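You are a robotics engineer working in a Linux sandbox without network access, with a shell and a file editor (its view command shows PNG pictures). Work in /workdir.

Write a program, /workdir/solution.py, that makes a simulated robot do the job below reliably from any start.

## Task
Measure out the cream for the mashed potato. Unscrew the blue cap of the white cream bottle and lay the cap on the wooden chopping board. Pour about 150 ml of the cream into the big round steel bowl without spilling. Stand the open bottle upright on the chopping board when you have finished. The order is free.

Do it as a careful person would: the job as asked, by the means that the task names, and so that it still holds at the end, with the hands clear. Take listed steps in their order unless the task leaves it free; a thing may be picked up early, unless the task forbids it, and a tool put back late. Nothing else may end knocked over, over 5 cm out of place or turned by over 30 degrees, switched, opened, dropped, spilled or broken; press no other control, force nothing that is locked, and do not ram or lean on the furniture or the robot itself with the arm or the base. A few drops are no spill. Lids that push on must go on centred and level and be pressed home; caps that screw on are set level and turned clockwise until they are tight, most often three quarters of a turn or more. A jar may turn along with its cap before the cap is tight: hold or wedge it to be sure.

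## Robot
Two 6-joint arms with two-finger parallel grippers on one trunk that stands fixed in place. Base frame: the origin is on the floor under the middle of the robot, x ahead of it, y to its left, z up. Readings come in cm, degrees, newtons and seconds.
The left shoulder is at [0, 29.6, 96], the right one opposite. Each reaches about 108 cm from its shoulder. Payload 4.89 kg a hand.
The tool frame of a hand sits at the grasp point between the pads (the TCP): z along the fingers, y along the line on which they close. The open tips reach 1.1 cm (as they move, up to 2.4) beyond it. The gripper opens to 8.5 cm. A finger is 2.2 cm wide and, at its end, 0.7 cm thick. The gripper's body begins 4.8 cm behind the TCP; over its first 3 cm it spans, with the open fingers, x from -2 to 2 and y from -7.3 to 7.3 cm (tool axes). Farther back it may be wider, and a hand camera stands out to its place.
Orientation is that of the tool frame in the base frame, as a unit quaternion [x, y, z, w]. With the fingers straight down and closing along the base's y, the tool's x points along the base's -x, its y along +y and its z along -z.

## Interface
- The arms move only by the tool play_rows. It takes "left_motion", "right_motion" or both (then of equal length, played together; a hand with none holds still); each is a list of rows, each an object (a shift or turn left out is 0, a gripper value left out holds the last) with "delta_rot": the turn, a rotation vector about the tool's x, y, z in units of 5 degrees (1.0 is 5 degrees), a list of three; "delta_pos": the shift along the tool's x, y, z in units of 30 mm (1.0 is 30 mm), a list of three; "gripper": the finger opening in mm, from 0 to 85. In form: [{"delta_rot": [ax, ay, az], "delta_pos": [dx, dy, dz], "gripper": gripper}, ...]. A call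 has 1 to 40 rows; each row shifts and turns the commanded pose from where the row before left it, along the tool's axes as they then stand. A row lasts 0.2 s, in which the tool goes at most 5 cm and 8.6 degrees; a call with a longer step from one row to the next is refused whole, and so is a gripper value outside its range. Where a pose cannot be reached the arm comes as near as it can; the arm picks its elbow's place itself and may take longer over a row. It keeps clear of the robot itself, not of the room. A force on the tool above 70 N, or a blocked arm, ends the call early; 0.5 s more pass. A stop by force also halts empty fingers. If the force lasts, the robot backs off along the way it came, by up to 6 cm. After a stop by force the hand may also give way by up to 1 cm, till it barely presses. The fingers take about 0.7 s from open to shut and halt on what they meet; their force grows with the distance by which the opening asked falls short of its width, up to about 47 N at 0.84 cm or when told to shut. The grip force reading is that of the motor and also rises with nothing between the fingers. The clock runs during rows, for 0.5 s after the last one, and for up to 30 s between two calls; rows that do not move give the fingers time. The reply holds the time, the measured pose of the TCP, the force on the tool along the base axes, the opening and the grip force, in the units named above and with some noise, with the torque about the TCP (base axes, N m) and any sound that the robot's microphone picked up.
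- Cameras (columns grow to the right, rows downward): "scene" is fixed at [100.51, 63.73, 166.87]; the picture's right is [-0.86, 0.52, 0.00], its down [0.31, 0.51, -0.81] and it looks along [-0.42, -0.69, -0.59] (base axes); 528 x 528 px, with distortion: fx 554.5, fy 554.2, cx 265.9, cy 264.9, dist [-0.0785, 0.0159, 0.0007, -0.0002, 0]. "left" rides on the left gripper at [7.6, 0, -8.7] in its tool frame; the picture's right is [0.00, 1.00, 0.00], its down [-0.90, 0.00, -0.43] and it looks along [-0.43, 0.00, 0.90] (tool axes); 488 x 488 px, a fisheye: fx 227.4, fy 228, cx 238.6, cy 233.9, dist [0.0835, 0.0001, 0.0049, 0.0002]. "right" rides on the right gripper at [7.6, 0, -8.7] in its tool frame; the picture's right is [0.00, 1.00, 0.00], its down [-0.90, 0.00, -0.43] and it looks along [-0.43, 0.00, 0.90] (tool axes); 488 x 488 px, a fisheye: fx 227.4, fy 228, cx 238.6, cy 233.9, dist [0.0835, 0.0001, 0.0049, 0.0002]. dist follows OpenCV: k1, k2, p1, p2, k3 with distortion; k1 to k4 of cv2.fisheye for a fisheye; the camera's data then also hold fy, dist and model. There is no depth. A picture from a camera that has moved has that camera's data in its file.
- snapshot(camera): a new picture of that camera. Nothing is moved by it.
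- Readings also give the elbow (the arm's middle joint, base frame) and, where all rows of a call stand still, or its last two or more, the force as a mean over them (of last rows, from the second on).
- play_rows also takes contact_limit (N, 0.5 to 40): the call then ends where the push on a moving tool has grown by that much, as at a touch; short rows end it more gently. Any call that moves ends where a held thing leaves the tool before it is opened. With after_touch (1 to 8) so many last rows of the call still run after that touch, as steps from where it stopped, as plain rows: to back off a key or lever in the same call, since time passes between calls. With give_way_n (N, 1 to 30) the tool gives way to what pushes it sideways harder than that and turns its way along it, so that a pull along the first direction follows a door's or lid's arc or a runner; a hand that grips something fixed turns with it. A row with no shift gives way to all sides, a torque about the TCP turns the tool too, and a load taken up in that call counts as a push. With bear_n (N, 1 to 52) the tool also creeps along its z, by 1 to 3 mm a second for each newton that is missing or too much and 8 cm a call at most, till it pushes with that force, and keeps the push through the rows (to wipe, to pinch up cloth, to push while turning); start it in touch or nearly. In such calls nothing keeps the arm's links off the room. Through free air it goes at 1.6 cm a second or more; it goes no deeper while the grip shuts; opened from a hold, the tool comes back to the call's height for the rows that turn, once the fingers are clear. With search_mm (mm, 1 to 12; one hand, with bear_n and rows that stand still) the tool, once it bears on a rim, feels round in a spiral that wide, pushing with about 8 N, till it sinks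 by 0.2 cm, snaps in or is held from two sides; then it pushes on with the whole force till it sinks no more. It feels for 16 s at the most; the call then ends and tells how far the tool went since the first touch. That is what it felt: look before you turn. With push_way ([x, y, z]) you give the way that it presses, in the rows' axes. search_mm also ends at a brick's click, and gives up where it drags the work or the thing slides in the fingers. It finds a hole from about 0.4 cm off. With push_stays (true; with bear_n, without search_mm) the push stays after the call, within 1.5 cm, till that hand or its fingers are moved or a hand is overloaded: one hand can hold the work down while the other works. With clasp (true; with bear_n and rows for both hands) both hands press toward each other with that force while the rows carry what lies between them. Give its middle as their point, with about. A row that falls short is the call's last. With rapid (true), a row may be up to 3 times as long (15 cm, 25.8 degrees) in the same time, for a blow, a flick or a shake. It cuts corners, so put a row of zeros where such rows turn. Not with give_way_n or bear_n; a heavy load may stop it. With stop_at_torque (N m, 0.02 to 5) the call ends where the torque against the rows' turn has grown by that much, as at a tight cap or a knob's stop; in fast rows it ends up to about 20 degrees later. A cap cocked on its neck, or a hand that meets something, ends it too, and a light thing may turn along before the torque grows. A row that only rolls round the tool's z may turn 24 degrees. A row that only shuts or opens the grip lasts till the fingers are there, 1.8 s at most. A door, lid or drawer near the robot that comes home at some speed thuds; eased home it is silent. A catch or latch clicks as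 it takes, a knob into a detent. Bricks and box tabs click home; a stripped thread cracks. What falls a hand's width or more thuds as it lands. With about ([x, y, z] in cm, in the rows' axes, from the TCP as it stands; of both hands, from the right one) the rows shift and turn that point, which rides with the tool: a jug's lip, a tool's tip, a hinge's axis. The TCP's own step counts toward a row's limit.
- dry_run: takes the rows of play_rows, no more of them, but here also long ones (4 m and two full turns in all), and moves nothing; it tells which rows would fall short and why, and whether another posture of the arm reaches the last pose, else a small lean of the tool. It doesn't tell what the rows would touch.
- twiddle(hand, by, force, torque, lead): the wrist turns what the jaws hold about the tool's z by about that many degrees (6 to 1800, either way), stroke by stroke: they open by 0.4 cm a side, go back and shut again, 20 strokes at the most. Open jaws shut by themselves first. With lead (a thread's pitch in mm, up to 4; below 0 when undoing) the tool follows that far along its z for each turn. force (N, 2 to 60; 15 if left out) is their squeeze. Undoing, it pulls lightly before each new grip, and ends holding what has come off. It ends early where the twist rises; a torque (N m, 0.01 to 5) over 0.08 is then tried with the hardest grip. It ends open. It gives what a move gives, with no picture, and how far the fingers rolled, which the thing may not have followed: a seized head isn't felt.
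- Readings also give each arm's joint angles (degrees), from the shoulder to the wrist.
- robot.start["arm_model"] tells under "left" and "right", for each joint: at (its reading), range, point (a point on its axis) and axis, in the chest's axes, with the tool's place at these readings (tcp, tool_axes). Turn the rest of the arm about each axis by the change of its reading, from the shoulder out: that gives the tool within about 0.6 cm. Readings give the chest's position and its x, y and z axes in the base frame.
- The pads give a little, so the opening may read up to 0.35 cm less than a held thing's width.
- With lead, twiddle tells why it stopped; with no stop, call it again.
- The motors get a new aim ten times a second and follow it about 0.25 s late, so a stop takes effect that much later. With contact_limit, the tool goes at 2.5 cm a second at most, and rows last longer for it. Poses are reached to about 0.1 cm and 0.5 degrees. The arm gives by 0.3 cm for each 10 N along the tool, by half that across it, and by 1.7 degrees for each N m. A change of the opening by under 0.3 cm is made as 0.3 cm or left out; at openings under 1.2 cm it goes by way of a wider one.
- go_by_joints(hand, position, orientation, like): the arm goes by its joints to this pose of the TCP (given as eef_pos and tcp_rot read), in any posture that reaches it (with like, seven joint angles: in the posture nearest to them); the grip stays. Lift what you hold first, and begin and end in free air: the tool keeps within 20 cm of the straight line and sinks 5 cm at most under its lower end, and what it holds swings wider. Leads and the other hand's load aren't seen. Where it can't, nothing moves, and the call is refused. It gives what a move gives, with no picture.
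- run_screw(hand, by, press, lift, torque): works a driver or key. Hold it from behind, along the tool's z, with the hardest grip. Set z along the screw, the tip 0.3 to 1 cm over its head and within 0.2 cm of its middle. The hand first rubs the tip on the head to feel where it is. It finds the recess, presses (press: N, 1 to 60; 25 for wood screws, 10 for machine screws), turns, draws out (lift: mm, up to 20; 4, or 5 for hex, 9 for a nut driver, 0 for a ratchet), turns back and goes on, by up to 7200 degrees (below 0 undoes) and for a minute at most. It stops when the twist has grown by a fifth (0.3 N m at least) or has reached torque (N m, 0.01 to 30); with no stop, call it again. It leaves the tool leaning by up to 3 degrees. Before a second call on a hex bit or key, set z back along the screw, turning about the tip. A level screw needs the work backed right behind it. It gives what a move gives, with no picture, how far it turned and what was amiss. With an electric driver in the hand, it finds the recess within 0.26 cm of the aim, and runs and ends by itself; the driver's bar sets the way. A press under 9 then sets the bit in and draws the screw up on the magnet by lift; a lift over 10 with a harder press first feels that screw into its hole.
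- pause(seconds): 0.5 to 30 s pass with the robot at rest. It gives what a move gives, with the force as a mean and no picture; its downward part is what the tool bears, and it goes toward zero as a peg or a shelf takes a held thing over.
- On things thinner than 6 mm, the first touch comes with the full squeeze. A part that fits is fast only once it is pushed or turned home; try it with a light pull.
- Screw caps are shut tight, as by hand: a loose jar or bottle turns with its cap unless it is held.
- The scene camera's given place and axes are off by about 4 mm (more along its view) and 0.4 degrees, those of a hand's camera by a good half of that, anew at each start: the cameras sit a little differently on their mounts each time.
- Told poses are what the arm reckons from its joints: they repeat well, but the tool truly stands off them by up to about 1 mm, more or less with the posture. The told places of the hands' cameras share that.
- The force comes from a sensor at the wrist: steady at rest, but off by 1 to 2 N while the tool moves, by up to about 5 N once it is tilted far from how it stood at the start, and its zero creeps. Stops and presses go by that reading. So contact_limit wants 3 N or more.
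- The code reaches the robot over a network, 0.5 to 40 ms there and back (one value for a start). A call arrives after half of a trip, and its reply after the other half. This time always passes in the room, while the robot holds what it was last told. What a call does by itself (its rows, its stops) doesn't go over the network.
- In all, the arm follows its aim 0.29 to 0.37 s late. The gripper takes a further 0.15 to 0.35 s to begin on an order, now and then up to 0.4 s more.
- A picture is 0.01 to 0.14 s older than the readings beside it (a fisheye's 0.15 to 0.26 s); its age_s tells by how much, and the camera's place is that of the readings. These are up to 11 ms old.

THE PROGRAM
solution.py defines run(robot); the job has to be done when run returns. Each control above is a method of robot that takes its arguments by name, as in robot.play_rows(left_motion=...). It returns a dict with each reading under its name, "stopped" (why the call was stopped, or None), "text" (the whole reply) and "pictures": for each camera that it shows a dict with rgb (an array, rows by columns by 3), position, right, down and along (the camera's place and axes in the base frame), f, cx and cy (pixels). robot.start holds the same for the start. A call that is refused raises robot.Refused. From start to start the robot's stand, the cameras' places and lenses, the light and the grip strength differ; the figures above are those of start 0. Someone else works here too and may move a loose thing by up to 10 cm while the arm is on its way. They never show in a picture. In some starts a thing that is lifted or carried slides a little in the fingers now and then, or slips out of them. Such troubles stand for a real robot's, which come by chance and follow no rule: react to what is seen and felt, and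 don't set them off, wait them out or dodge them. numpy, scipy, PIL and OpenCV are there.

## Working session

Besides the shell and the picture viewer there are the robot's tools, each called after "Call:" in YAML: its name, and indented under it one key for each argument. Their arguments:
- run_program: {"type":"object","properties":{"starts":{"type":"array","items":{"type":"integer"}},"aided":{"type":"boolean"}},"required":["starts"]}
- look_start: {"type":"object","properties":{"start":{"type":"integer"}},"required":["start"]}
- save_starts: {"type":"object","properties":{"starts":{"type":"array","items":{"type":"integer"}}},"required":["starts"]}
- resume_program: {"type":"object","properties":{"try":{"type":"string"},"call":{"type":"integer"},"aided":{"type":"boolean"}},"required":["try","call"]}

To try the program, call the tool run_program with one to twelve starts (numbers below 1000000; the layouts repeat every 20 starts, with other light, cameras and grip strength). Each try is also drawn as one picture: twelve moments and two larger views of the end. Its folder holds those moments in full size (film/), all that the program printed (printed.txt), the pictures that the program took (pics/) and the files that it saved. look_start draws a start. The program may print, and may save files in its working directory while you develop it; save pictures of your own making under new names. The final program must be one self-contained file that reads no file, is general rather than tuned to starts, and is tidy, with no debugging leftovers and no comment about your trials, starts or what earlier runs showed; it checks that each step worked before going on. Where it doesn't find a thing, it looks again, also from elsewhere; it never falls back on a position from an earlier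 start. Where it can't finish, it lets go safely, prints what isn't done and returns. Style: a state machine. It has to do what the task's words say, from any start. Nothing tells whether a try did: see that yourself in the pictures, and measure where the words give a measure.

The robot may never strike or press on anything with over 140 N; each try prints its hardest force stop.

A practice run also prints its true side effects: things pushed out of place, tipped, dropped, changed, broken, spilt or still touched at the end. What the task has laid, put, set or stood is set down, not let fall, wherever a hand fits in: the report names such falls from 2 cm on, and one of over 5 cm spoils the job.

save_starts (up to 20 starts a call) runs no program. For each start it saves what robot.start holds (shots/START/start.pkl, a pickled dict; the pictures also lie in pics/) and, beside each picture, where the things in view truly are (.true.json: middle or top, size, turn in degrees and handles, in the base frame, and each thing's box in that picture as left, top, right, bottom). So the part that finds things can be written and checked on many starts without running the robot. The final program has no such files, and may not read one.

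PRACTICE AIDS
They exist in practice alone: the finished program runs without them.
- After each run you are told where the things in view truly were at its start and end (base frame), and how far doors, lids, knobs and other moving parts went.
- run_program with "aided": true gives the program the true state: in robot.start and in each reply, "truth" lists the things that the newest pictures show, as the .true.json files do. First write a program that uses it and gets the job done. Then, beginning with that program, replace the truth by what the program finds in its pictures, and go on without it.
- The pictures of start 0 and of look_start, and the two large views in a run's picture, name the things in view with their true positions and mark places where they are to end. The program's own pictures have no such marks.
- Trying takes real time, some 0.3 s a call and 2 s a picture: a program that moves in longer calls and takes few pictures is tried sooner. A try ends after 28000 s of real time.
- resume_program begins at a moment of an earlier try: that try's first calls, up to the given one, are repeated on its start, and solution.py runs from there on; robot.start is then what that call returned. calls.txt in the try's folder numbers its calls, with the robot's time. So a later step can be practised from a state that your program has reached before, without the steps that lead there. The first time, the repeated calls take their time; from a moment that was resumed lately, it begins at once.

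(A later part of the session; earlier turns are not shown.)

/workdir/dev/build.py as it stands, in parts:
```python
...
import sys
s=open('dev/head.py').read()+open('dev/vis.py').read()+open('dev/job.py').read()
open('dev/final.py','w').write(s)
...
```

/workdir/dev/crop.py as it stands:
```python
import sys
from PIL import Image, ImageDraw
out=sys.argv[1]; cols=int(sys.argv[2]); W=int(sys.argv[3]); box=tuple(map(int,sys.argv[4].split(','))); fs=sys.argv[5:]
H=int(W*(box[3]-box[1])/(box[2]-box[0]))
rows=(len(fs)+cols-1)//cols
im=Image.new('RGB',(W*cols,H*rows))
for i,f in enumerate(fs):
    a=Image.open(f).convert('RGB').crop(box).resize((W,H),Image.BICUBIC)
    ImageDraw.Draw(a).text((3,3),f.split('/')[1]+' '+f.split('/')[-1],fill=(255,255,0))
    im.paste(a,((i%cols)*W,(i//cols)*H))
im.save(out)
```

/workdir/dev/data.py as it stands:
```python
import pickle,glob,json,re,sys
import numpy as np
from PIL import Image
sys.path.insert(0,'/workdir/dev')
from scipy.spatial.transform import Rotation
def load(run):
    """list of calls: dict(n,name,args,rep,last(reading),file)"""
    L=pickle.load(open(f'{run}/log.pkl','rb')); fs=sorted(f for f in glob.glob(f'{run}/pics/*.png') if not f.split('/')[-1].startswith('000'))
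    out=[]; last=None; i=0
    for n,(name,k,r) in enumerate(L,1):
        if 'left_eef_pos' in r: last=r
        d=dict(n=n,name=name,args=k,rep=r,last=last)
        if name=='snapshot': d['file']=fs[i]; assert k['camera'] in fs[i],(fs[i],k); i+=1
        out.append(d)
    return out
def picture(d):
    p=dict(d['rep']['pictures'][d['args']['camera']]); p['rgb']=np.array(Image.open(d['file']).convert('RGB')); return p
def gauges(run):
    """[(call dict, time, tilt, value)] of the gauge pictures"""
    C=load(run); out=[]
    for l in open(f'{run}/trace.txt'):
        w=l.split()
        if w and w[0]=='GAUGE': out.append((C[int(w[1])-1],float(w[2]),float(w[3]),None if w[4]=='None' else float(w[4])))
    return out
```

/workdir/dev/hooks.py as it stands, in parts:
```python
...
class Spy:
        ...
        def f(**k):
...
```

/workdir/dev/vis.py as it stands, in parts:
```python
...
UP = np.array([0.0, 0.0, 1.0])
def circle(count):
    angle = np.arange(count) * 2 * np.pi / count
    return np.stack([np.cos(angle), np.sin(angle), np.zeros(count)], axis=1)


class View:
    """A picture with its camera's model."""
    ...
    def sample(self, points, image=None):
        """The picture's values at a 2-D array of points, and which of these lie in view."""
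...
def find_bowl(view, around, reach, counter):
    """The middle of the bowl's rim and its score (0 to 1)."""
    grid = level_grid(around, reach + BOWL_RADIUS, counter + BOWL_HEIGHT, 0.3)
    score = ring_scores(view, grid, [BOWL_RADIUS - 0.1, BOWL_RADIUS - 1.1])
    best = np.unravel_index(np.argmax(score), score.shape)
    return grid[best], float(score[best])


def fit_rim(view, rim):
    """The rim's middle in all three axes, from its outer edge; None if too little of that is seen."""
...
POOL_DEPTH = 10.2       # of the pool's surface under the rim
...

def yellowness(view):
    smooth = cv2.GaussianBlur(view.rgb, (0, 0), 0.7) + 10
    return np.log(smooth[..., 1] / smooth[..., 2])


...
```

View /workdir/view/m.png

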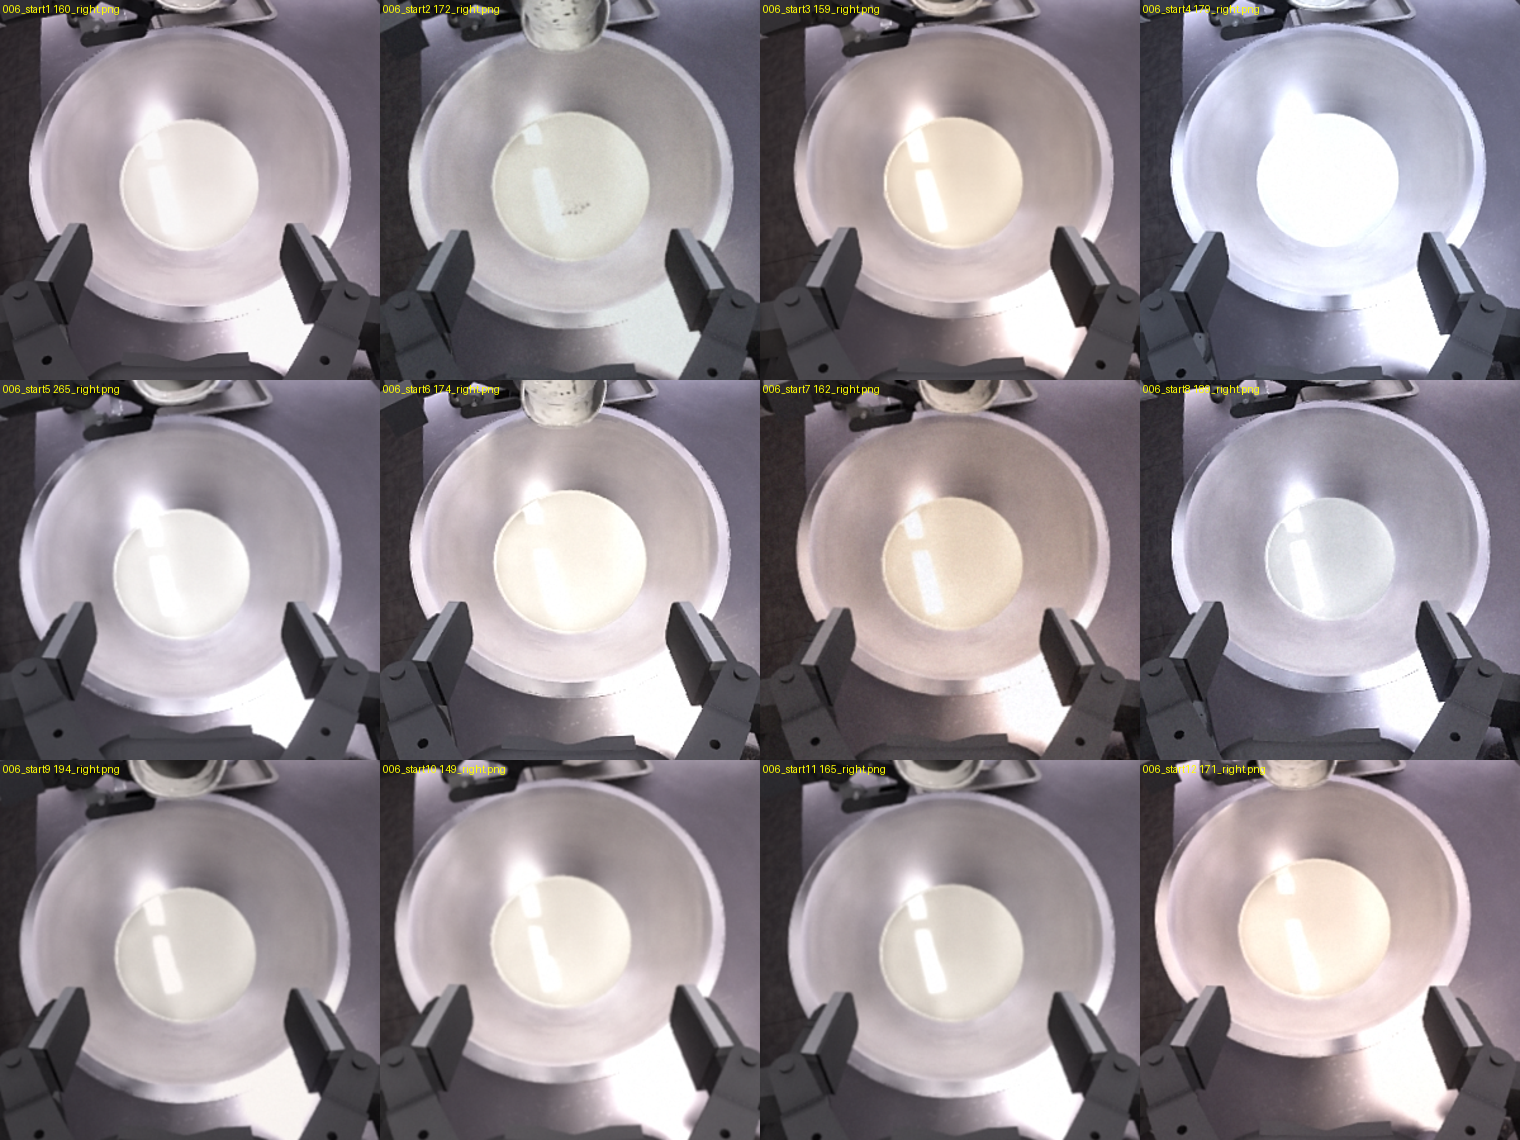

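```bash
cd /workdir && python - <<'E'
import sys,os; sys.path.insert(0,'dev')
from data import *
fs=[]
for s,idx in ((4,(7,9,10,11,12,13)),(2,(9,10,11,12,13,14)),(8,(9,10,11,12,13,14)),(1,(4,8,9,10,11,13))):
    g=gauges(f'runs/006_start{s}'); fs+=[g[i][0]['file'] for i in idx]; print(s,[(g[i][2],round(g[i][3])) for i in idx])
os.system('python dev/crop.py view/m.png 6 290 140,130,340,310 '+' '.join(fs))
E
```

```text
4 [(66.9, 63), (71.6, 50), (74.1, 50), (76.6, 48), (79.1, 64), (81.3, 94)]
2 [(72.5, 1), (75.0, 4), (77.5, 3), (80.0, 3), (82.5, 4), (85.0, 5)]
8 [(72.3, 0), (74.8, 3), (77.2, 11), (79.5, 52), (81.0, 83), (81.8, 110)]
1 [(60.0, 4), (70.0, 3), (72.5, 7), (75.0, 13), (77.5, 16), (82.5, 107)]
```

View /workdir/view/m.png

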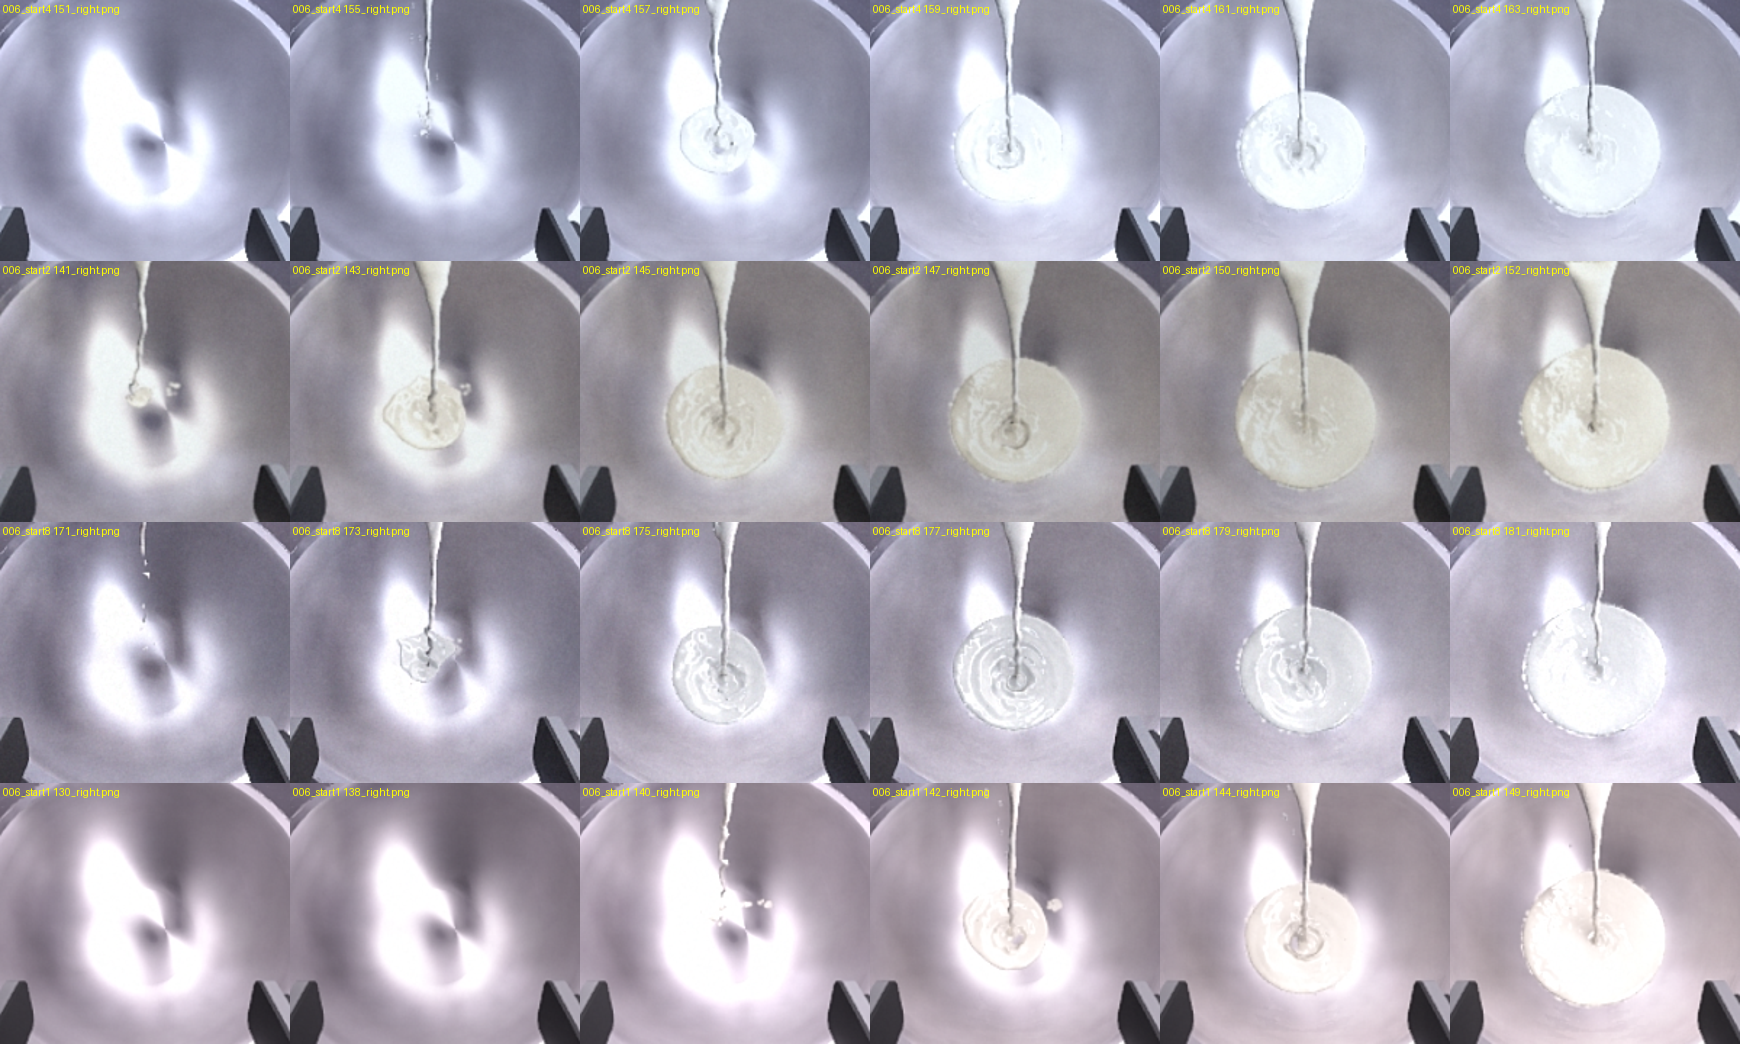

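```bash
cd /workdir && cat > dev/cache.py <<'E'
import sys; sys.path.insert(0,'dev')
from data import *
from vis import *
import os
def cached(run):
    """[(view, rim, time, tilt)] for all gauge pictures; rim fitted in the first"""
    out=[]; rim=None
    for d,t,tilt,v in gauges(run):
        view=View(picture(d))
        if rim is None:
            p=np.array(d['last']['right_eef_pos']); rim=fit_rim(view,find_bowl(view,p+[3,10,0],12,90.2)[0])
        out.append((view,rim,t,tilt,d['file']))
    return out
E
cat > dev/p1.py <<'E'
import sys; sys.path.insert(0,'dev')
from cache import *
np.set_printoptions(precision=2,suppress=True,linewidth=220)
def evidence(view,rim):
    ways=circle(360); radii=np.arange(3.0,12.0,0.04)
    v=np.log(view.sample(rim-POOL_DEPTH*UP+radii[None,:,None]*ways[:,None,:])[0]+10)
    v=gaussian_filter1d(v,2.0,axis=0,mode='wrap')[::4]
    d=gaussian_filter1d(v,2.5,axis=1,order=1,mode='nearest')-gaussian_filter1d(v,9,axis=1,order=1,mode='nearest')
    return -d.mean(-1),-(d[...,1]-d[...,2]),v
rows=[]
for s,idx in ((4,(7,11,12,13,-1)),(2,(8,11,12,13,-1)),(8,(8,11,12,13,-1)),(1,(8,10,11,13,-1)),(7,(8,11,12,13,-1)),(9,(8,11,12,13,-1))):
    C=cached(f'runs/006_start{s}'); row=[]
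    for i in idx:
        L,Y,v=evidence(*C[i][:2]); row.append(np.clip(np.vstack([128+L*25000,128+Y*70000]),0,255))
    rows.append(np.hstack(row))
cv2.imwrite('view/m.png',cv2.resize(np.vstack(rows).astype(np.uint8),None,fx=1.4,fy=1.1))
E
python dev/p1.py
```

```text
(no output)
```

View /workdir/view/m.png

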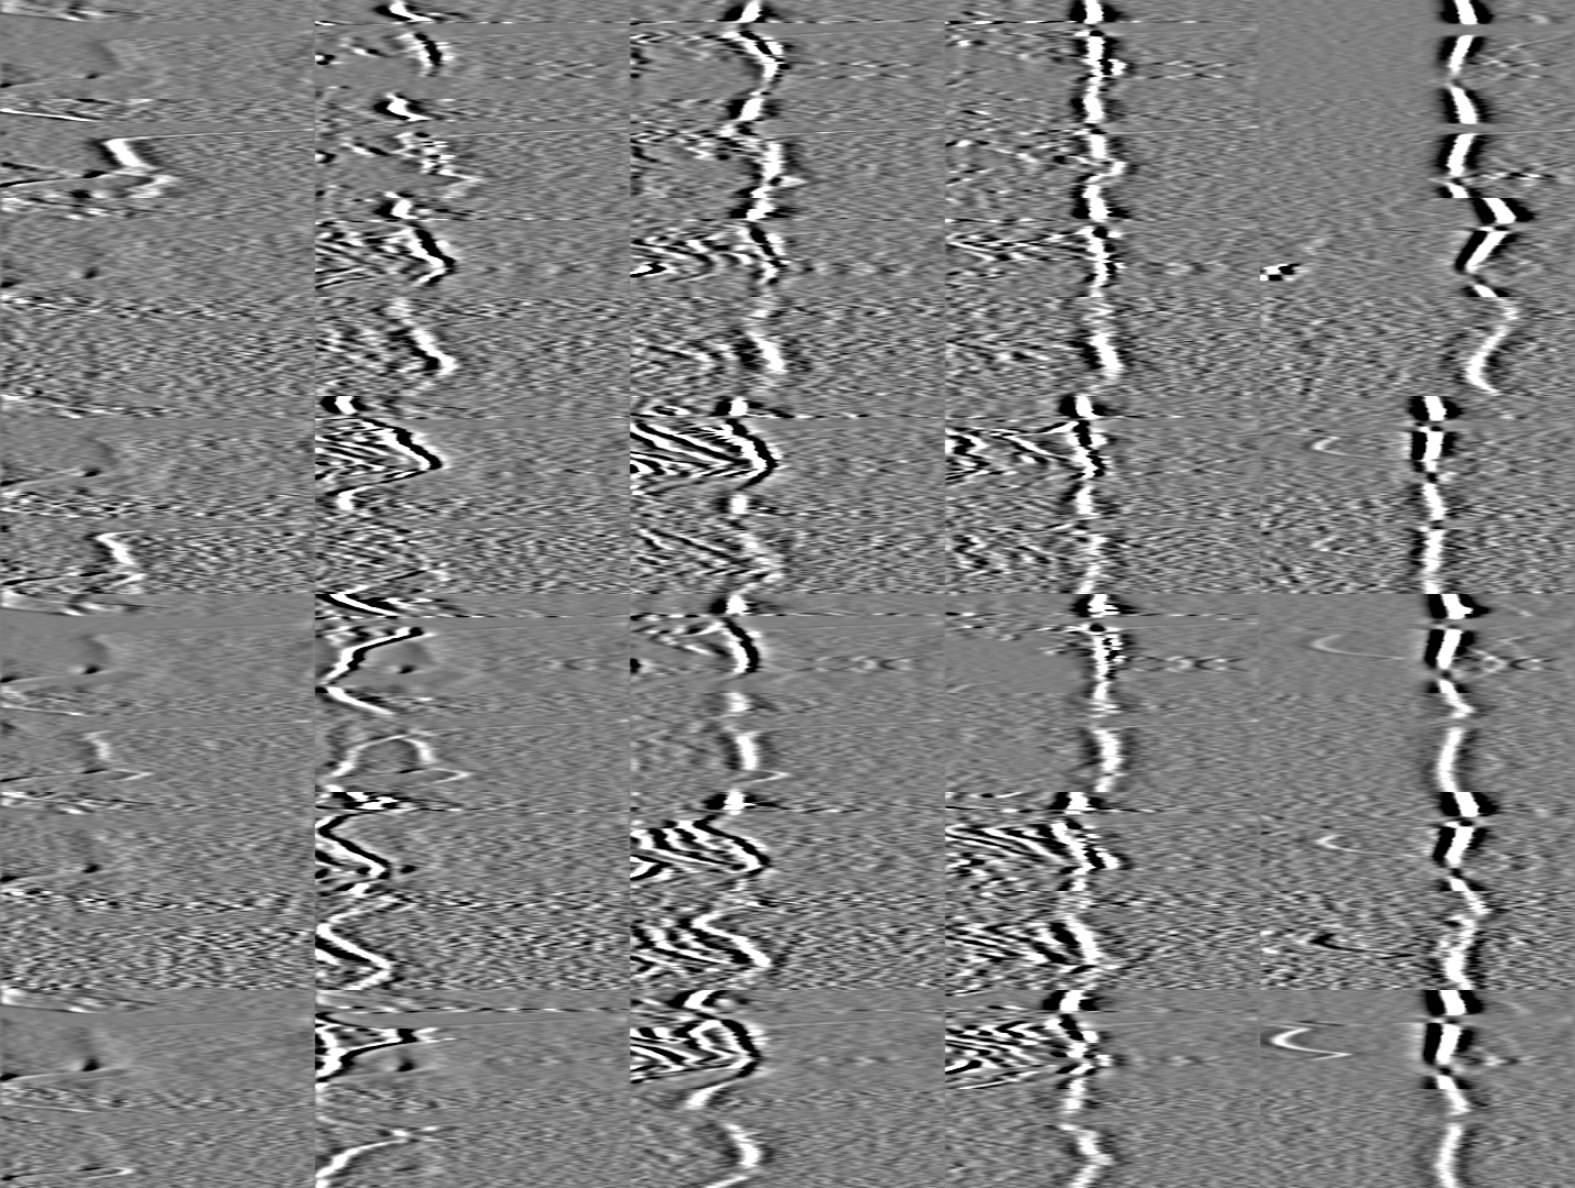

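```bash
cd /workdir && python - <<'E'
s=open('dev/vis.py').read()
a=s.index("def yellowness(view)")
s=s[:a]+'''def sharp_falls(view, middle, radii, ways):
    """How sharply the brightness falls outward (per cm) along each way; smooth glare on steel gives nothing."""
    values = np.log(view.sample(middle + radii[None, :, None] * ways[:, None, :])[0] + 10).mean(-1)
    values = gaussian_filter1d(values, 2.0, axis=0, mode="wrap")
    step = radii[1] - radii[0]
    fine, coarse = (gaussian_filter1d(values, width / step, axis=1, order=1, mode="nearest") for width in (0.1, 0.36))
    return (coarse - fine) / step


def fit_pool(view, rim):
    """The radius of the round pool of cream, its score (0 to 1), and the share of the floor that is rippled."""
    ways, radii = circle(360), np.arange(1.0, 12.0, 0.04)
    falls, ways = sharp_falls(view, rim - POOL_DEPTH * UP, radii, ways)[::4], ways[::4, :2]
    rippled = float(np.mean(np.abs(falls[:, radii < 4]) > 0.15))
    evidence = np.tanh(falls / 0.12)
    shifts = np.arange(-1.5, 1.51, 0.1)
    sizes = np.flatnonzero((radii > 4.5) & (radii < 10.3))
    rows = np.arange(len(ways))[:, None]
    best = (-1.0, None)
    for shift in np.stack(np.meshgrid(shifts, shifts), axis=-1).reshape(-1, 2):
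        columns = np.minimum(sizes + np.rint(ways @ shift / 0.04).astype(int)[:, None], len(radii) - 1)
        scores = evidence[rows, columns].mean(0)
        if scores.max() > best[0]:
            best = (float(scores.max()), np.r_[radii[sizes[np.argmax(scores)]], shift])
    score, pool = best
    terms = np.c_[np.ones(len(ways)), ways]
    near = np.abs(radii - (terms @ pool)[:, None]) < 0.4
    found = radii[np.argmax(np.where(near, falls, -np.inf), axis=1)]
    pool = least_squares(lambda guess: terms @ guess - found, pool, loss="soft_l1", f_scale=0.1).x
    return float(pool[0]), score, rippled
'''
open('dev/vis.py','w').write(s)
E
cat > dev/p2.py <<'E'
import sys; sys.path.insert(0,'dev')
from cache import *
import time
np.set_printoptions(precision=2,suppress=True,linewidth=220)
out={}
for s in range(1,13):
    C=cached(f'runs/006_start{s}'); t0=time.time()
    R=[(t,tilt)+fit_pool(v,rim) for v,rim,t,tilt,f in C]; out[s]=R
    first=next(i for i,r in enumerate(R) if r[4]>0.03)
    print(s,C[0][1],'dry: score<=%.2f rip<=%.3f'%(max(r[3] for r in R[:first-1]),max(r[4] for r in R[:first-1])),'%.2fs'%((time.time()-t0)/len(C)))
    print('   ',' '.join(f'{r[1]:.1f}:{r[2]:.2f}({r[3]*100:.0f},{r[4]*100:.0f})' for r in R[first-1:]))
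pickle.dump(out,open('/tmp/p2.pkl','wb'))
E
python dev/p2.py
```

```text
1 [ 62.78  27.07 101.49] dry: score<=0.75 rip<=0.162 0.08s
    67.9:8.41(73,0)
2 [ 73.    26.81 101.69] dry: score<=0.78 rip<=0.197 0.07s
    84.0:9.48(72,2)
3 [ 68.35  26.81 101.58] dry: score<=0.74 rip<=0.317 0.07s
    67.0:8.46(70,0)
4 [ 67.67  21.73 101.44] dry: score<=0.79 rip<=0.148 0.07s
    69.4:8.74(73,0)
5 [ 62.98  27.17 101.45] dry: score<=0.77 rip<=0.159 0.07s
    63.8:8.27(75,0)
6 [ 73.06  27.11 101.9 ] dry: score<=0.86 rip<=0.123 0.07s
    85.1:9.27(77,0)
7 [ 67.91  26.89 101.19] dry: score<=0.72 rip<=0.265 0.07s
    74.0:8.72(71,0)
8 [ 67.73  22.32 101.55] dry: score<=0.14 rip<=0.028 0.07s
    52.5:4.51(17,3) 55.0:4.59(16,4) 57.5:4.52(16,3) 60.0:4.94(18,4) 62.5:5.07(14,3) 64.9:4.96(15,4) 67.4:4.97(17,3) 69.9:4.95(14,3) 72.3:4.69(15,5) 74.8:4.89(23,19) 77.2:4.71(54,19) 79.5:5.72(48,30) 81.0:6.87(63,20) 81.8:7.28(73,5) 65.8:7.93(69,0) 65.8:7.92(68,0) 65.8:7.92(67,0)
9 [ 62.8   26.82 101.96] dry: score<=0.77 rip<=0.190 0.07s
    70.2:8.38(71,0)
10 [ 73.13  26.88 102.14] dry: score<=0.12 rip<=0.029 0.07s
    52.5:4.67(11,3) 55.0:6.47(12,3) 57.5:6.52(12,3) 60.0:6.09(10,3) 62.5:4.65(9,3) 65.0:4.79(10,3) 67.5:4.48(12,4) 70.0:4.77(14,7) 72.5:5.51(44,6) 75.0:6.25(50,10) 77.5:6.79(52,10) 80.0:7.42(68,2) 80.5:7.79(71,2) 64.5:8.35(69,0) 64.5:8.32(69,0) 64.5:8.31(69,0)
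11 [ 68.14  26.7  101.64] dry: score<=0.70 rip<=0.202 0.07s
    70.8:8.62(68,1)
12 [ 67.77  21.94 101.73] dry: score<=0.12 rip<=0.027 0.07s
    72.5:4.48(14,3) 75.0:4.58(16,11) 77.5:4.82(41,8) 80.0:6.19(46,9) 82.5:6.84(49,7) 85.0:7.63(58,3) 87.5:7.99(68,6) 90.0:8.11(60,8) 92.5:8.65(65,8) 95.0:8.77(69,4) 97.5:8.97(82,3) 100.0:9.09(62,1) 84.0:9.43(67,0) 84.0:9.45(65,0) 84.0:9.38(72,0)
```

```bash
cd /workdir && python - <<'E'
import pickle
out=pickle.load(open('/tmp/p2.pkl','rb'))
for s,R in out.items():
    first=next(i for i,r in enumerate(R) if r[3]>0.3)
    print(s,'dry: score<=%.2f'%(max(r[3] for r in R[:first-1])),'dt %.2f'%(R[5][0]-R[4][0]))
    print('   ',' '.join(f'{r[1]:.1f}:{r[2]:.2f}({r[3]*100:.0f})' for r in R[first-2:]))
E
grep -h -A14 -E "STATE aim" runs/006_start10/trace.txt | head -5; for s in 1 2 3 4 5 10; do grep -B14 WEIGH runs/006_start$s/trace.txt | grep -E "play_rows|WEIGH" | cut -c1-110; done | head -70
```

```text
1 dry: score<=0.15 dt 0.90
    70.0:5.97(11) 72.5:6.40(18) 75.0:4.68(43) 77.5:5.99(45) 80.0:6.81(54) 82.5:7.46(63) 83.4:7.70(75) 83.9:7.93(73) 67.9:8.43(73) 67.9:8.46(70) 67.9:8.41(73)
2 dry: score<=0.16 dt 0.90
    70.0:5.07(13) 72.5:4.91(15) 75.0:4.73(31) 77.5:5.82(51) 80.0:6.67(46) 82.5:7.33(71) 85.0:7.66(64) 87.5:8.10(70) 90.0:8.56(77) 92.5:8.73(68) 95.0:8.98(78) 97.5:9.13(70) 100.0:9.20(71) 84.0:9.51(72) 84.0:9.49(72) 84.0:9.48(72)
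3 dry: score<=0.14 dt 1.00
    70.0:6.28(14) 72.5:4.93(23) 75.0:5.34(43) 77.5:6.55(65) 80.0:7.26(74) 82.5:7.68(73) 83.0:7.90(71) 67.0:8.48(70) 67.0:8.47(70) 67.0:8.46(70)
4 dry: score<=0.14 dt 0.90
    71.6:5.72(14) 74.1:5.02(24) 76.6:5.73(36) 79.1:6.78(57) 81.3:7.24(75) 83.0:7.66(69) 84.2:7.86(76) 84.9:8.11(79) 85.4:8.15(78) 69.4:8.70(79) 69.4:8.69(77) 69.4:8.74(73)
5 dry: score<=0.12 dt 0.90
    67.5:4.81(12) 70.0:4.55(25) 72.5:5.04(51) 74.7:6.00(50) 76.6:6.73(68) 77.8:7.11(70) 78.8:7.48(68) 79.3:7.74(71) 79.8:7.80(77) 63.8:8.30(72) 63.8:8.30(73) 63.8:8.27(75)
6 dry: score<=0.15 dt 0.90
    75.0:4.81(15) 77.5:6.28(18) 79.9:5.32(46) 82.3:6.89(35) 84.7:7.22(61) 87.1:7.72(79) 89.5:8.08(76) 91.9:8.23(64) 94.2:8.56(86) 96.6:8.74(79) 98.9:8.99(83) 101.1:9.05(79) 85.1:9.28(75) 85.1:9.35(70) 85.1:9.27(77)
7 dry: score<=0.19 dt 0.80
    72.5:6.55(15) 75.0:6.14(16) 77.5:5.08(33) 80.0:6.05(44) 82.5:6.68(68) 85.0:7.35(69) 87.5:7.70(70) 90.0:8.11(68) 74.0:8.74(70) 74.0:8.72(72) 74.0:8.72(71)
8 dry: score<=0.18 dt 0.90
    72.3:4.69(15) 74.8:4.89(23) 77.2:4.71(54) 79.5:5.72(48) 81.0:6.87(63) 81.8:7.28(73) 65.8:7.93(69) 65.8:7.92(68) 65.8:7.92(67)
9 dry: score<=0.15 dt 0.90
    75.0:5.99(15) 77.5:4.67(25) 80.0:5.51(47) 82.3:6.60(61) 83.9:7.18(77) 85.0:7.68(69) 85.7:7.86(76) 86.2:7.83(75) 70.2:8.39(70) 70.2:8.39(71) 70.2:8.38(71)
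10 dry: score<=0.12 dt 0.90
    67.5:4.48(12) 70.0:4.77(14) 72.5:5.51(44) 75.0:6.25(50) 77.5:6.79(52) 80.0:7.42(68) 80.5:7.79(71) 64.5:8.35(69) 64.5:8.32(69) 64.5:8.31(69)
11 dry: score<=0.14 dt 0.90
    72.5:6.37(13) 75.0:6.14(21) 77.5:5.26(50) 80.0:6.35(60) 82.4:6.98(60) 84.3:7.69(67) 85.5:7.98(70) 86.3:7.96(63) 86.8:8.26(64) 70.8:8.63(67) 70.8:8.62(67) 70.8:8.62(68)
12 dry: score<=0.14 dt 0.80
    72.5:4.48(14) 75.0:4.58(16) 77.5:4.82(41) 80.0:6.19(46) 82.5:6.84(49) 85.0:7.63(58) 87.5:7.99(68) 90.0:8.11(60) 92.5:8.65(65) 95.0:8.77(69) 97.5:8.97(82) 100.0:9.09(62) 84.0:9.43(67) 84.0:9.45(65) 84.0:9.38(72)
STATE aim 63 82.7 09:08:58
  64 85.0 play_rows left [71.36, -3.75, 100.56] w 6.8 53.0 F [-1.8, -2.2, -4.3] 
      TRUE cream bottle [ 68.   -2.7 114.6] -> [ 71.1  -3.6 100.8] tilt 1
  65 87.2 play_rows left [71.38, -3.73, 98.55] w 6.8 52.4 F [-1.6, -1.1, -2.9] stopped in row 8 (left hand): the force on the tool changed by as much as was asked; the commanded pose now lies on the row's line, as far along as the tool got
      TRUE cream bottle [ 71.1  -3.6 100.8] -> [71.2 -3.6 98.8] tilt 1
  76 104.6 play_rows left [61.08, -3.63, 99.17] w 8.53 0.0 F [-1.7, -0.1, 1.6] 
  78 108.0 play_rows left [61.04, -3.65, 98.65] w 8.53 0.1 F [-2.3, 0.1, 2.0] 
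  79 110.2 play_rows left [61.04, -3.63, 98.64] w 6.8 49.8 F [-2.2, 0.1, 2.2] 
  80 111.5 play_rows left [61.05, -3.63, 99.03] w 6.8 49.9 F [-2.1, 0.6, -2.7] 
  83 116.2 play_rows left [61.05, -3.61, 99.11] w 8.53 0.1 F [-2.1, 0.6, 1.4] 
  85 119.6 play_rows left [61.05, -3.64, 98.67] w 8.53 0.0 F [-2.1, -0.1, 1.5] 
  86 121.6 play_rows left [61.06, -3.61, 98.67] w 6.8 49.5 F [-2.5, 0.5, 1.5] 
WEIGH [4.09, 4.19]
  164 201.6 play_rows left [59.57, -21.93, 103.25] w 8.53 0.1 F [-1.1, -0.4, 1.1] 
  166 204.9 play_rows left [59.64, -21.91, 102.78] w 8.53 0.1 F [-2.0, 0.1, 1.5] 
  167 207.2 play_rows left [59.62, -21.92, 102.79] w 6.85 48.8 F [-2.7, 0.0, 1.6] 
  168 208.5 play_rows left [59.65, -21.93, 103.17] w 6.85 48.9 F [-2.7, -0.4, -1.2] 
  171 212.8 play_rows left [59.65, -21.92, 103.26] w 8.53 0.0 F [-2.0, -0.1, 1.1] 
  173 216.1 play_rows left [59.59, -21.94, 102.78] w 8.53 0.0 F [-2.1, 0.1, 1.4] 
  174 218.3 play_rows left [59.59, -21.92, 102.79] w 6.8 49.9 F [-2.3, 0.2, 1.6] 
WEIGH [2.37, 2.31]
  76 103.0 play_rows left [70.59, -3.46, 98.44] w 8.51 0.0 F [0.7, 0.5, 1.0] 
  78 106.3 play_rows left [70.56, -3.56, 97.89] w 8.51 0.0 F [0.4, 0.4, 1.3] 
  79 108.3 play_rows left [70.57, -3.56, 97.9] w 6.81 55.9 F [0.5, 1.1, 1.5] 
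  80 109.5 play_rows left [70.56, -3.56, 98.23] w 6.81 55.5 F [1.0, 0.8, -3.0] 
  83 114.3 play_rows left [70.58, -3.57, 98.3] w 8.51 0.0 F [0.9, 0.6, 1.0] 
  85 117.4 play_rows left [70.6, -3.55, 97.98] w 8.51 0.0 F [1.3, 0.9, 1.8] 
  86 119.4 play_rows left [70.6, -3.55, 97.98] w 6.81 55.4 F [1.3, 0.8, 1.6] 
WEIGH [3.65, 4.03]
  174 202.7 play_rows left [69.24, -21.58, 101.72] w 8.47 0.0 F [0.8, 0.9, 1.6] 
  176 205.9 play_rows left [69.23, -21.58, 101.31] w 8.47 0.1 F [0.8, 0.3, 1.8] 
  177 207.9 play_rows left [69.24, -21.58, 101.33] w 6.81 55.2 F [0.4, 0.2, 1.8] 
  178 209.2 play_rows left [69.25, -21.57, 101.77] w 6.81 55.4 F [0.1, 0.3, 1.2] 
  181 213.5 play_rows left [69.25, -21.58, 101.78] w 8.47 0.0 F [0.1, 0.5, 1.6] 
  183 216.8 play_rows left [69.23, -21.59, 101.34] w 8.47 0.0 F [0.3, 0.6, 1.3] 
  184 218.8 play_rows left [69.22, -21.58, 101.33] w 6.81 54.5 F [0.6, 0.7, 1.6] 
WEIGH [0.51, 0.53]
  76 105.5 play_rows left [66.07, -3.4, 98.72] w 8.51 0.1 F [2.2, -0.9, 0.4] 
  78 108.8 play_rows left [65.99, -3.43, 98.36] w 8.51 0.0 F [2.2, -0.9, 0.5] 
  79 111.0 play_rows left [65.99, -3.42, 98.35] w 6.8 54.4 F [2.4, -0.9, 0.6] 
  80 112.3 play_rows left [66.02, -3.4, 98.73] w 6.8 54.7 F [2.1, -0.6, -3.7] 
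  83 117.1 play_rows left [66.03, -3.4, 98.76] w 8.51 0.1 F [2.6, -0.4, 0.7] 
  85 120.4 play_rows left [66.02, -3.38, 98.4] w 8.51 0.1 F [2.3, -0.5, 1.3] 
  86 122.6 play_rows left [65.93, -3.41, 98.4] w 6.8 54.8 F [2.6, -0.5, 1.5] 
WEIGH [4.34, 4.16]
  162 202.0 play_rows left [65.11, -21.66, 105.09] w 8.51 0.2 F [1.9, -0.6, 0.7] 
  164 205.3 play_rows left [65.08, -21.66, 104.53] w 8.51 0.0 F [2.0, -0.3, 0.9] 
  165 207.5 play_rows left [65.09, -21.64, 104.52] w 6.8 54.6 F [2.2, 0.4, 0.8] 
  166 208.8 play_rows left [65.08, -21.62, 105.01] w 6.8 54.5 F [2.1, 0.2, -2.1] 
  169 213.2 play_rows left [65.08, -21.62, 105.02] w 8.51 0.0 F [1.4, 0.4, 0.4] 
  171 216.5 play_rows left [65.07, -21.64, 104.54] w 8.51 0.1 F [1.7, 0.1, 1.0] 
  172 218.7 play_rows left [65.08, -21.63, 104.56] w 6.84 54.5 F [1.6, 0.4, 1.0] 
WEIGH [2.3, 2.5]
  76 101.5 play_rows left [65.39, -8.41, 98.56] w 8.53 0.0 F [0.1, -2.1, 1.5] 
  78 104.8 play_rows left [65.4, -8.38, 98.03] w 8.53 0.0 F [0.2, -2.4, 1.9] 
  79 106.8 play_rows left [65.4, -8.4, 98.03] w 6.8 43.5 F [0.2, -2.6, 2.0] 
  80 108.0 play_rows left [65.39, -8.38, 98.44] w 6.8 43.6 F [1.3, -2.6, -3.8] 
  83 112.7 play_rows left [65.4, -8.39, 98.48] w 8.53 0.0 F [0.1, -2.6, 0.8] 
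  85 115.9 play_rows left [65.39, -8.4, 98.14] w 8.53 0.0 F [1.1, -2.2, 1.2] 
  86 118.0 play_rows left [65.37, -8.41, 98.14] w 6.8 43.4 F [1.0, -2.0, 1.0] 
WEIGH [4.74, 4.26]
  183 205.9 play_rows left [64.64, -27.01, 103.38] w 8.53 0.0 F [0.0, -1.3, 2.1] 
  185 209.1 play_rows left [64.65, -27.03, 102.85] w 8.53 0.1 F [0.1, -1.1, 2.0] 
  186 211.2 play_rows left [64.64, -27.02, 102.85] w 6.83 43.8 F [0.1, -0.9, 2.1] 
  187 212.4 play_rows left [64.65, -27.02, 103.27] w 6.83 44.1 F [0.5, -1.0, -0.3] 
  190 216.7 play_rows left [64.66, -27.0, 103.37] w 8.53 0.0 F [0.6, -2.1, 0.8] 
  192 219.9 play_rows left [64.64, -27.09, 102.82] w 8.53 0.1 F [-0.2, -1.6, 3.1] 
  193 221.8 play_rows left [64.64, -27.08, 102.83] w 6.83 43.4 F [-0.5, -1.7, 2.6] 
WEIGH [2.76, 1.28]
  168 173.9 play_rows left [62.62, -4.33, 98.5] w 8.53 0.0 F [5.0, 0.0, -2.8] 
  170 177.2 play_rows left [62.61, -4.31, 98.04] w 8.53 0.1 F [5.2, 0.0, -2.6] 
  171 179.3 play_rows left [62.61, -4.32, 98.03] w 6.76 49.4 F [4.7, 0.1, -2.5] 
  172 180.6 play_rows left [62.62, -4.31, 98.41] w 6.76 49.4 F [5.1, 0.0, -7.3] 
  175 185.6 play_rows left [62.62, -4.31, 98.46] w 8.53 0.0 F [4.6, -0.1, -3.1] 
  177 188.8 play_rows left [62.63, -4.3, 98.07] w 8.53 0.0 F [4.5, 0.0, -2.7] 
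```

```bash
cd /workdir && cat > dev/flow.py <<'E'
import sys; sys.path.insert(0,'dev')
from data import *
from scipy.optimize import least_squares
np.set_printoptions(precision=2,suppress=True,linewidth=220)
out=pickle.load(open('/tmp/p2.pkl','rb'))
W0={1:4.14,2:3.84,3:4.25,4:4.5,5:4.1,6:3.4,7:3.65,8:3.85,9:3.64,10:4.52,11:3.57,12:3.43}
W1={1:2.34,2:.52,3:2.4,4:2.76,5:2.5,6:.45,7:1.47,8:2.75,9:1.9,10:2.52,11:1.43,12:.5}
def track(s):
    C=load(f'runs/006_start{s}'); G=gauges(f'runs/006_start{s}'); T=[];A=[]
    ang=lambda r: np.degrees(np.arccos(Rotation.from_quat(r['left_tcp_rot']).as_matrix()[2,0]))
    for d in C[G[0][0]['n']-2:G[-1][0]['n']]:
        if d['name']=='play_rows':
            n=len(d['args']['left_motion']); t=d['rep']['time']
            if A: T+=[t-0.5-0.2*n+0.3]; A+=[A[-1]]
            T+=[t-0.2]; A+=[ang(d['rep'])]
    return np.array(T),np.array(A)
TR={s:track(s) for s in out}
ts=np.arange(0,26,0.05)
TH=np.array([np.interp(ts+TR[s][0][0],*TR[s]) for s in out])
def Vrest(r,p): return p[0]+p[1]*(r-8.4)+p[2]*(r-8.4)**2
def rrest(V,p):
    rr=np.linspace(5.5,10,200); return np.interp(V,np.maximum.accumulate(Vrest(rr,p)),rr)
def cap(th,q): return np.maximum(q[0]+q[1]*(th-80)+q[2]*(th-80)**2*np.sign(1)+q[6]*(th-80)**3,0)
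def flowrate(V,th,q): return q[3]*(np.maximum(V-cap(th,q),0)/50)**q[4]
def sim(V0,TH,q):
    V=V0.copy(); o=[]
    for k in range(TH.shape[1]):
        V=V-np.minimum(flowrate(V,TH[:,k],q)*0.05,V); o.append(V0-V)
    return np.array(o).T
def res(x,show=False):
    p=x[:3]; q=x[3:10]; f=x[10:13]; V0=x[13:]; O=sim(V0,TH,q); r=[]
    for i,s in enumerate(out):
        R=np.array(out[s]); fin=R[-3:,2].mean(); fl=R[:-3][R[:-3,3]>0.42]
        Vd=np.interp(fl[:,0]-TR[s][0][0]-q[5],ts,O[i])
        pred=f[0]*(np.maximum(Vd,1)/100)**(f[1]+f[2]*np.log(np.maximum(Vd,1)/100))
        e=(pred-fl[:,2]); r+=list(e/np.where(fl[:,2]<6.6,0.3,0.1))
        r+=[(O[i,-1]-Vrest(fin,p))/4,(V0[i]-(W0[s]-0.47)*102)/14,(V0[i]-O[i,-1]-(W1[s]-.47)*102)/14]
        if show: print(s,'V0 %.0f (w %.0f) out %.0f gauge %.0f weighed %.0f r %.2f'%(V0[i],(W0[s]-.47)*102,O[i,-1],Vrest(fin,p),(W0[s]-W1[s])*102,fin),e)
    r+=[(q[5]-0.5)/0.1,(p[2]-20)/15]
    return np.array(r)
if __name__=='__main__':
    x=np.r_[178,115,15, 200,-14,0.1,15,1.8,0.5,0, 7.4,0.22,0,[(W0[s]-.47)*102 for s in out]]
    fit=least_squares(res,x,loss='soft_l1',x_scale=np.abs(x)*.1+.01); res(fit.x,True); print(fit.x[:13].round(4).tolist(),np.sqrt(np.mean(fit.fun**2)))
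    pickle.dump(fit.x,open('dev/flow.pkl','wb'))
    print([(r,round(Vrest(r,fit.x[:3]))) for r in (7.4,7.6,7.8,8,8.1,8.2,8.3,8.4,8.6,9,9.5)]); print([(t,round(cap(t,fit.x[3:10]))) for t in range(55,101,5)])
E
python dev/flow.py
```

```text
1 V0 358 (w 374) out 175 gauge 176 weighed 184 r 8.43 [ 0.18 -0.03 -0.03 -0.09  0.1   0.1 ]
2 V0 355 (w 344) out 350 gauge 348 weighed 339 r 9.49 [ 0.02 -0.01 -0.05  0.07 -0.02 -0.16 -0.03 -0.09 -0.03 -0.  ]
3 V0 377 (w 386) out 182 gauge 180 weighed 189 r 8.47 [ 0.17 -0.07 -0.11 -0.06  0.08]
4 V0 370 (w 411) out 212 gauge 214 weighed 177 r 8.71 [-0.09  0.07  0.05  0.14  0.09  0.17]
5 V0 392 (w 370) out 152 gauge 158 weighed 163 r 8.29 [-0.03  0.14  0.02  0.09  0.01 -0.05  0.02]
6 V0 314 (w 299) out 311 gauge 311 weighed 301 r 9.30 [ 0.23 -0.05 -0.08 -0.06  0.13  0.04  0.04 -0.02 -0.03]
7 V0 322 (w 324) out 217 gauge 217 weighed 222 r 8.73 [-0.36  0.04 -0.08  0.09  0.01]
8 V0 332 (w 345) out 117 gauge 116 weighed 112 r 7.92 [ 0.09  0.38 -0.03 -0.06]
9 V0 315 (w 323) out 170 gauge 170 weighed 177 r 8.39 [ 0.15 -0.02  0.02 -0.08 -0.04  0.11]
10 V0 398 (w 413) out 163 gauge 162 weighed 204 r 8.33 [-0.24 -0.06  0.11 -0.07  0.03]
11 V0 335 (w 316) out 203 gauge 202 weighed 218 r 8.62 [-0.09 -0.08  0.06 -0.16 -0.15  0.14 -0.04]
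12 V0 337 (w 302) out 331 gauge 333 weighed 299 r 9.42 [ 0.13  0.11 -0.18 -0.03  0.13 -0.08  0.   -0.01  0.01]
[171.3212, 129.5033, 28.9446, 228.96, -14.3388, -0.0965, 57.5141, 1.146, 0.488, 0.006, 7.2373, 0.2114, -0.0132] 1.0242773305007695
[(7.4, 71), (7.6, 86), (7.8, 104), (8, 124), (8.1, 135), (8.2, 147), (8.3, 159), (8.4, 171), (8.6, 198), (9, 259), (9.5, 349)]
[(55, 433), (60, 429), (65, 402), (70, 357), (75, 297), (80, 229), (85, 156), (90, 82), (95, 13), (100, 0)]
```

```bash
cd /workdir && cat > dev/slide.py <<'E'
import sys; sys.path.insert(0,'dev')
from data import *
np.set_printoptions(precision=1,suppress=True,linewidth=220)
for run in sys.argv[1:]:
    C=load(run); o=[]; prev=None
    for d in C:
        T={t['name']:t for t in d['rep'].get('truth') or []}
        if d['name']=='snapshot' and 'cream bottle' in T and d['last']['left_width']<8:
            l=d['last']; R=Rotation.from_quat(l['left_tcp_rot']).as_matrix(); h=(np.array(T['cream bottle']['centre'])-l['left_eef_pos'])@R
            tl=T['cream bottle']['tilt']-np.degrees(np.arccos(min(1,R[2,0])))
            if prev is None or np.linalg.norm(h-prev)>0.3: o.append(f"#{d['n']} t{l['time']:.0f} z{l['left_eef_pos'][2]:.0f} a{np.degrees(np.arccos(min(1,R[2,0]))):.0f} {h} {tl:.0f}"); prev=h
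    print(run[5:],' | '.join(o))
E
python dev/slide.py runs/006_start{1,2,3,4,5,6,7,8,9,10,11,12}
```

```text
006_start1 #40 t33 z98 a0 [ 0.4 -0.   0.1] -0 | #69 t93 z115 a0 [ 0.  -0.   0.1] 1 | #89 t124 z99 a0 [ 0.  -0.   0.4] -0 | #102 t137 z115 a0 [-0.3  0.   0.3] -0 | #107 t148 z113 a50 [-0.8  0.   0.3] 0
006_start2 #40 t33 z98 a0 [ 0.8 -0.1 -0. ] -0 | #89 t121 z98 a0 [ 0.7 -0.1  0.4] 0
006_start3 #40 t33 z98 a0 [0.7 0.1 0.1] -0 | #89 t124 z98 a0 [0.3 0.1 0.4] -0 | #102 t138 z115 a0 [-0.7  0.1  0.4] 1 | #107 t149 z113 a50 [-1.8 -0.   0.4] -0 | #155 t190 z117 a0 [-2.5  0.1  0.4] -0
006_start4 #40 t32 z98 a0 [ 0.6 -0.1  0.2] -0 | #122 t153 z113 a50 [-0.2 -0.   0.3] -0 | #176 t195 z116 a0 [-0.9 -0.   0.4] -0
006_start5 #40 t32 z98 a0 [ 0.6  0.1 -0.2] 0 | #66 t88 z101 a0 [-1.9  0.  -0.1] 0 | #117 t124 z98 a0 [ 0.7  0.1 -0.7] 0 | #123 t130 z115 a0 [-4.4  0.   0.6] -0 | #155 t157 z98 a1 [ 0.7  0.1 -0.7] -1 | #204 t212 z115 a0 [ 0.   0.  -0.7] 1
006_start6 #40 t32 z98 a0 [0.6 0.1 0. ] 0 | #89 t122 z98 a0 [0.5 0.1 0.6] -0
006_start7 #40 t32 z98 a0 [ 0.5 -0.1  0.4] -0 | #89 t118 z99 a0 [-0.2 -0.1  0.7] -0
006_start8 #40 t31 z98 a0 [0.5 0.  0.3] -0 | #89 t121 z98 a0 [ 0.5 -0.   0.7] -0 | #95 t127 z115 a0 [-3.9 -0.   1.4] -0 | #117 t147 z98 a0 [ 0.6 -0.1 -0.3] -0 | #183 t211 z115 a0 [-0.3  0.  -0.5] 3
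006_start9 #40 t32 z98 a0 [ 1.  -0.1 -0.1] -0 | #91 t108 z98 a0 [ 0.7 -0.1 -0.7] -0 | #117 t144 z98 a0 [ 0.3 -0.1 -0.6] -0 | #130 t158 z115 a0 [-0.2 -0.1 -0.8] 2 | #181 t201 z114 a0 [-1.  -0.1 -1.1] 4 | #189 t212 z117 a0 [-1.5 -0.1 -1.1] 4
006_start10 #40 t32 z98 a0 [ 0.8 -0.  -0.2] -0 | #63 t83 z114 a0 [ 0.1 -0.  -0.3] 1 | #83 t112 z99 a0 [ 0.  -0.1  0.1] -0 | #123 t145 z112 a77 [-0.4 -0.  -0.2] -0 | #130 t150 z112 a65 [-1.  -0.  -0.5] 0
006_start11 #40 t32 z98 a0 [ 0.5 -0.   0. ] -0 | #107 t147 z113 a50 [-0.3 -0.1 -0. ] 0 | #153 t180 z113 a0 [-0.6  0.  -0.1] 2
006_start12 #40 t32 z98 a0 [ 0.8 -0.  -0.3] -0
```

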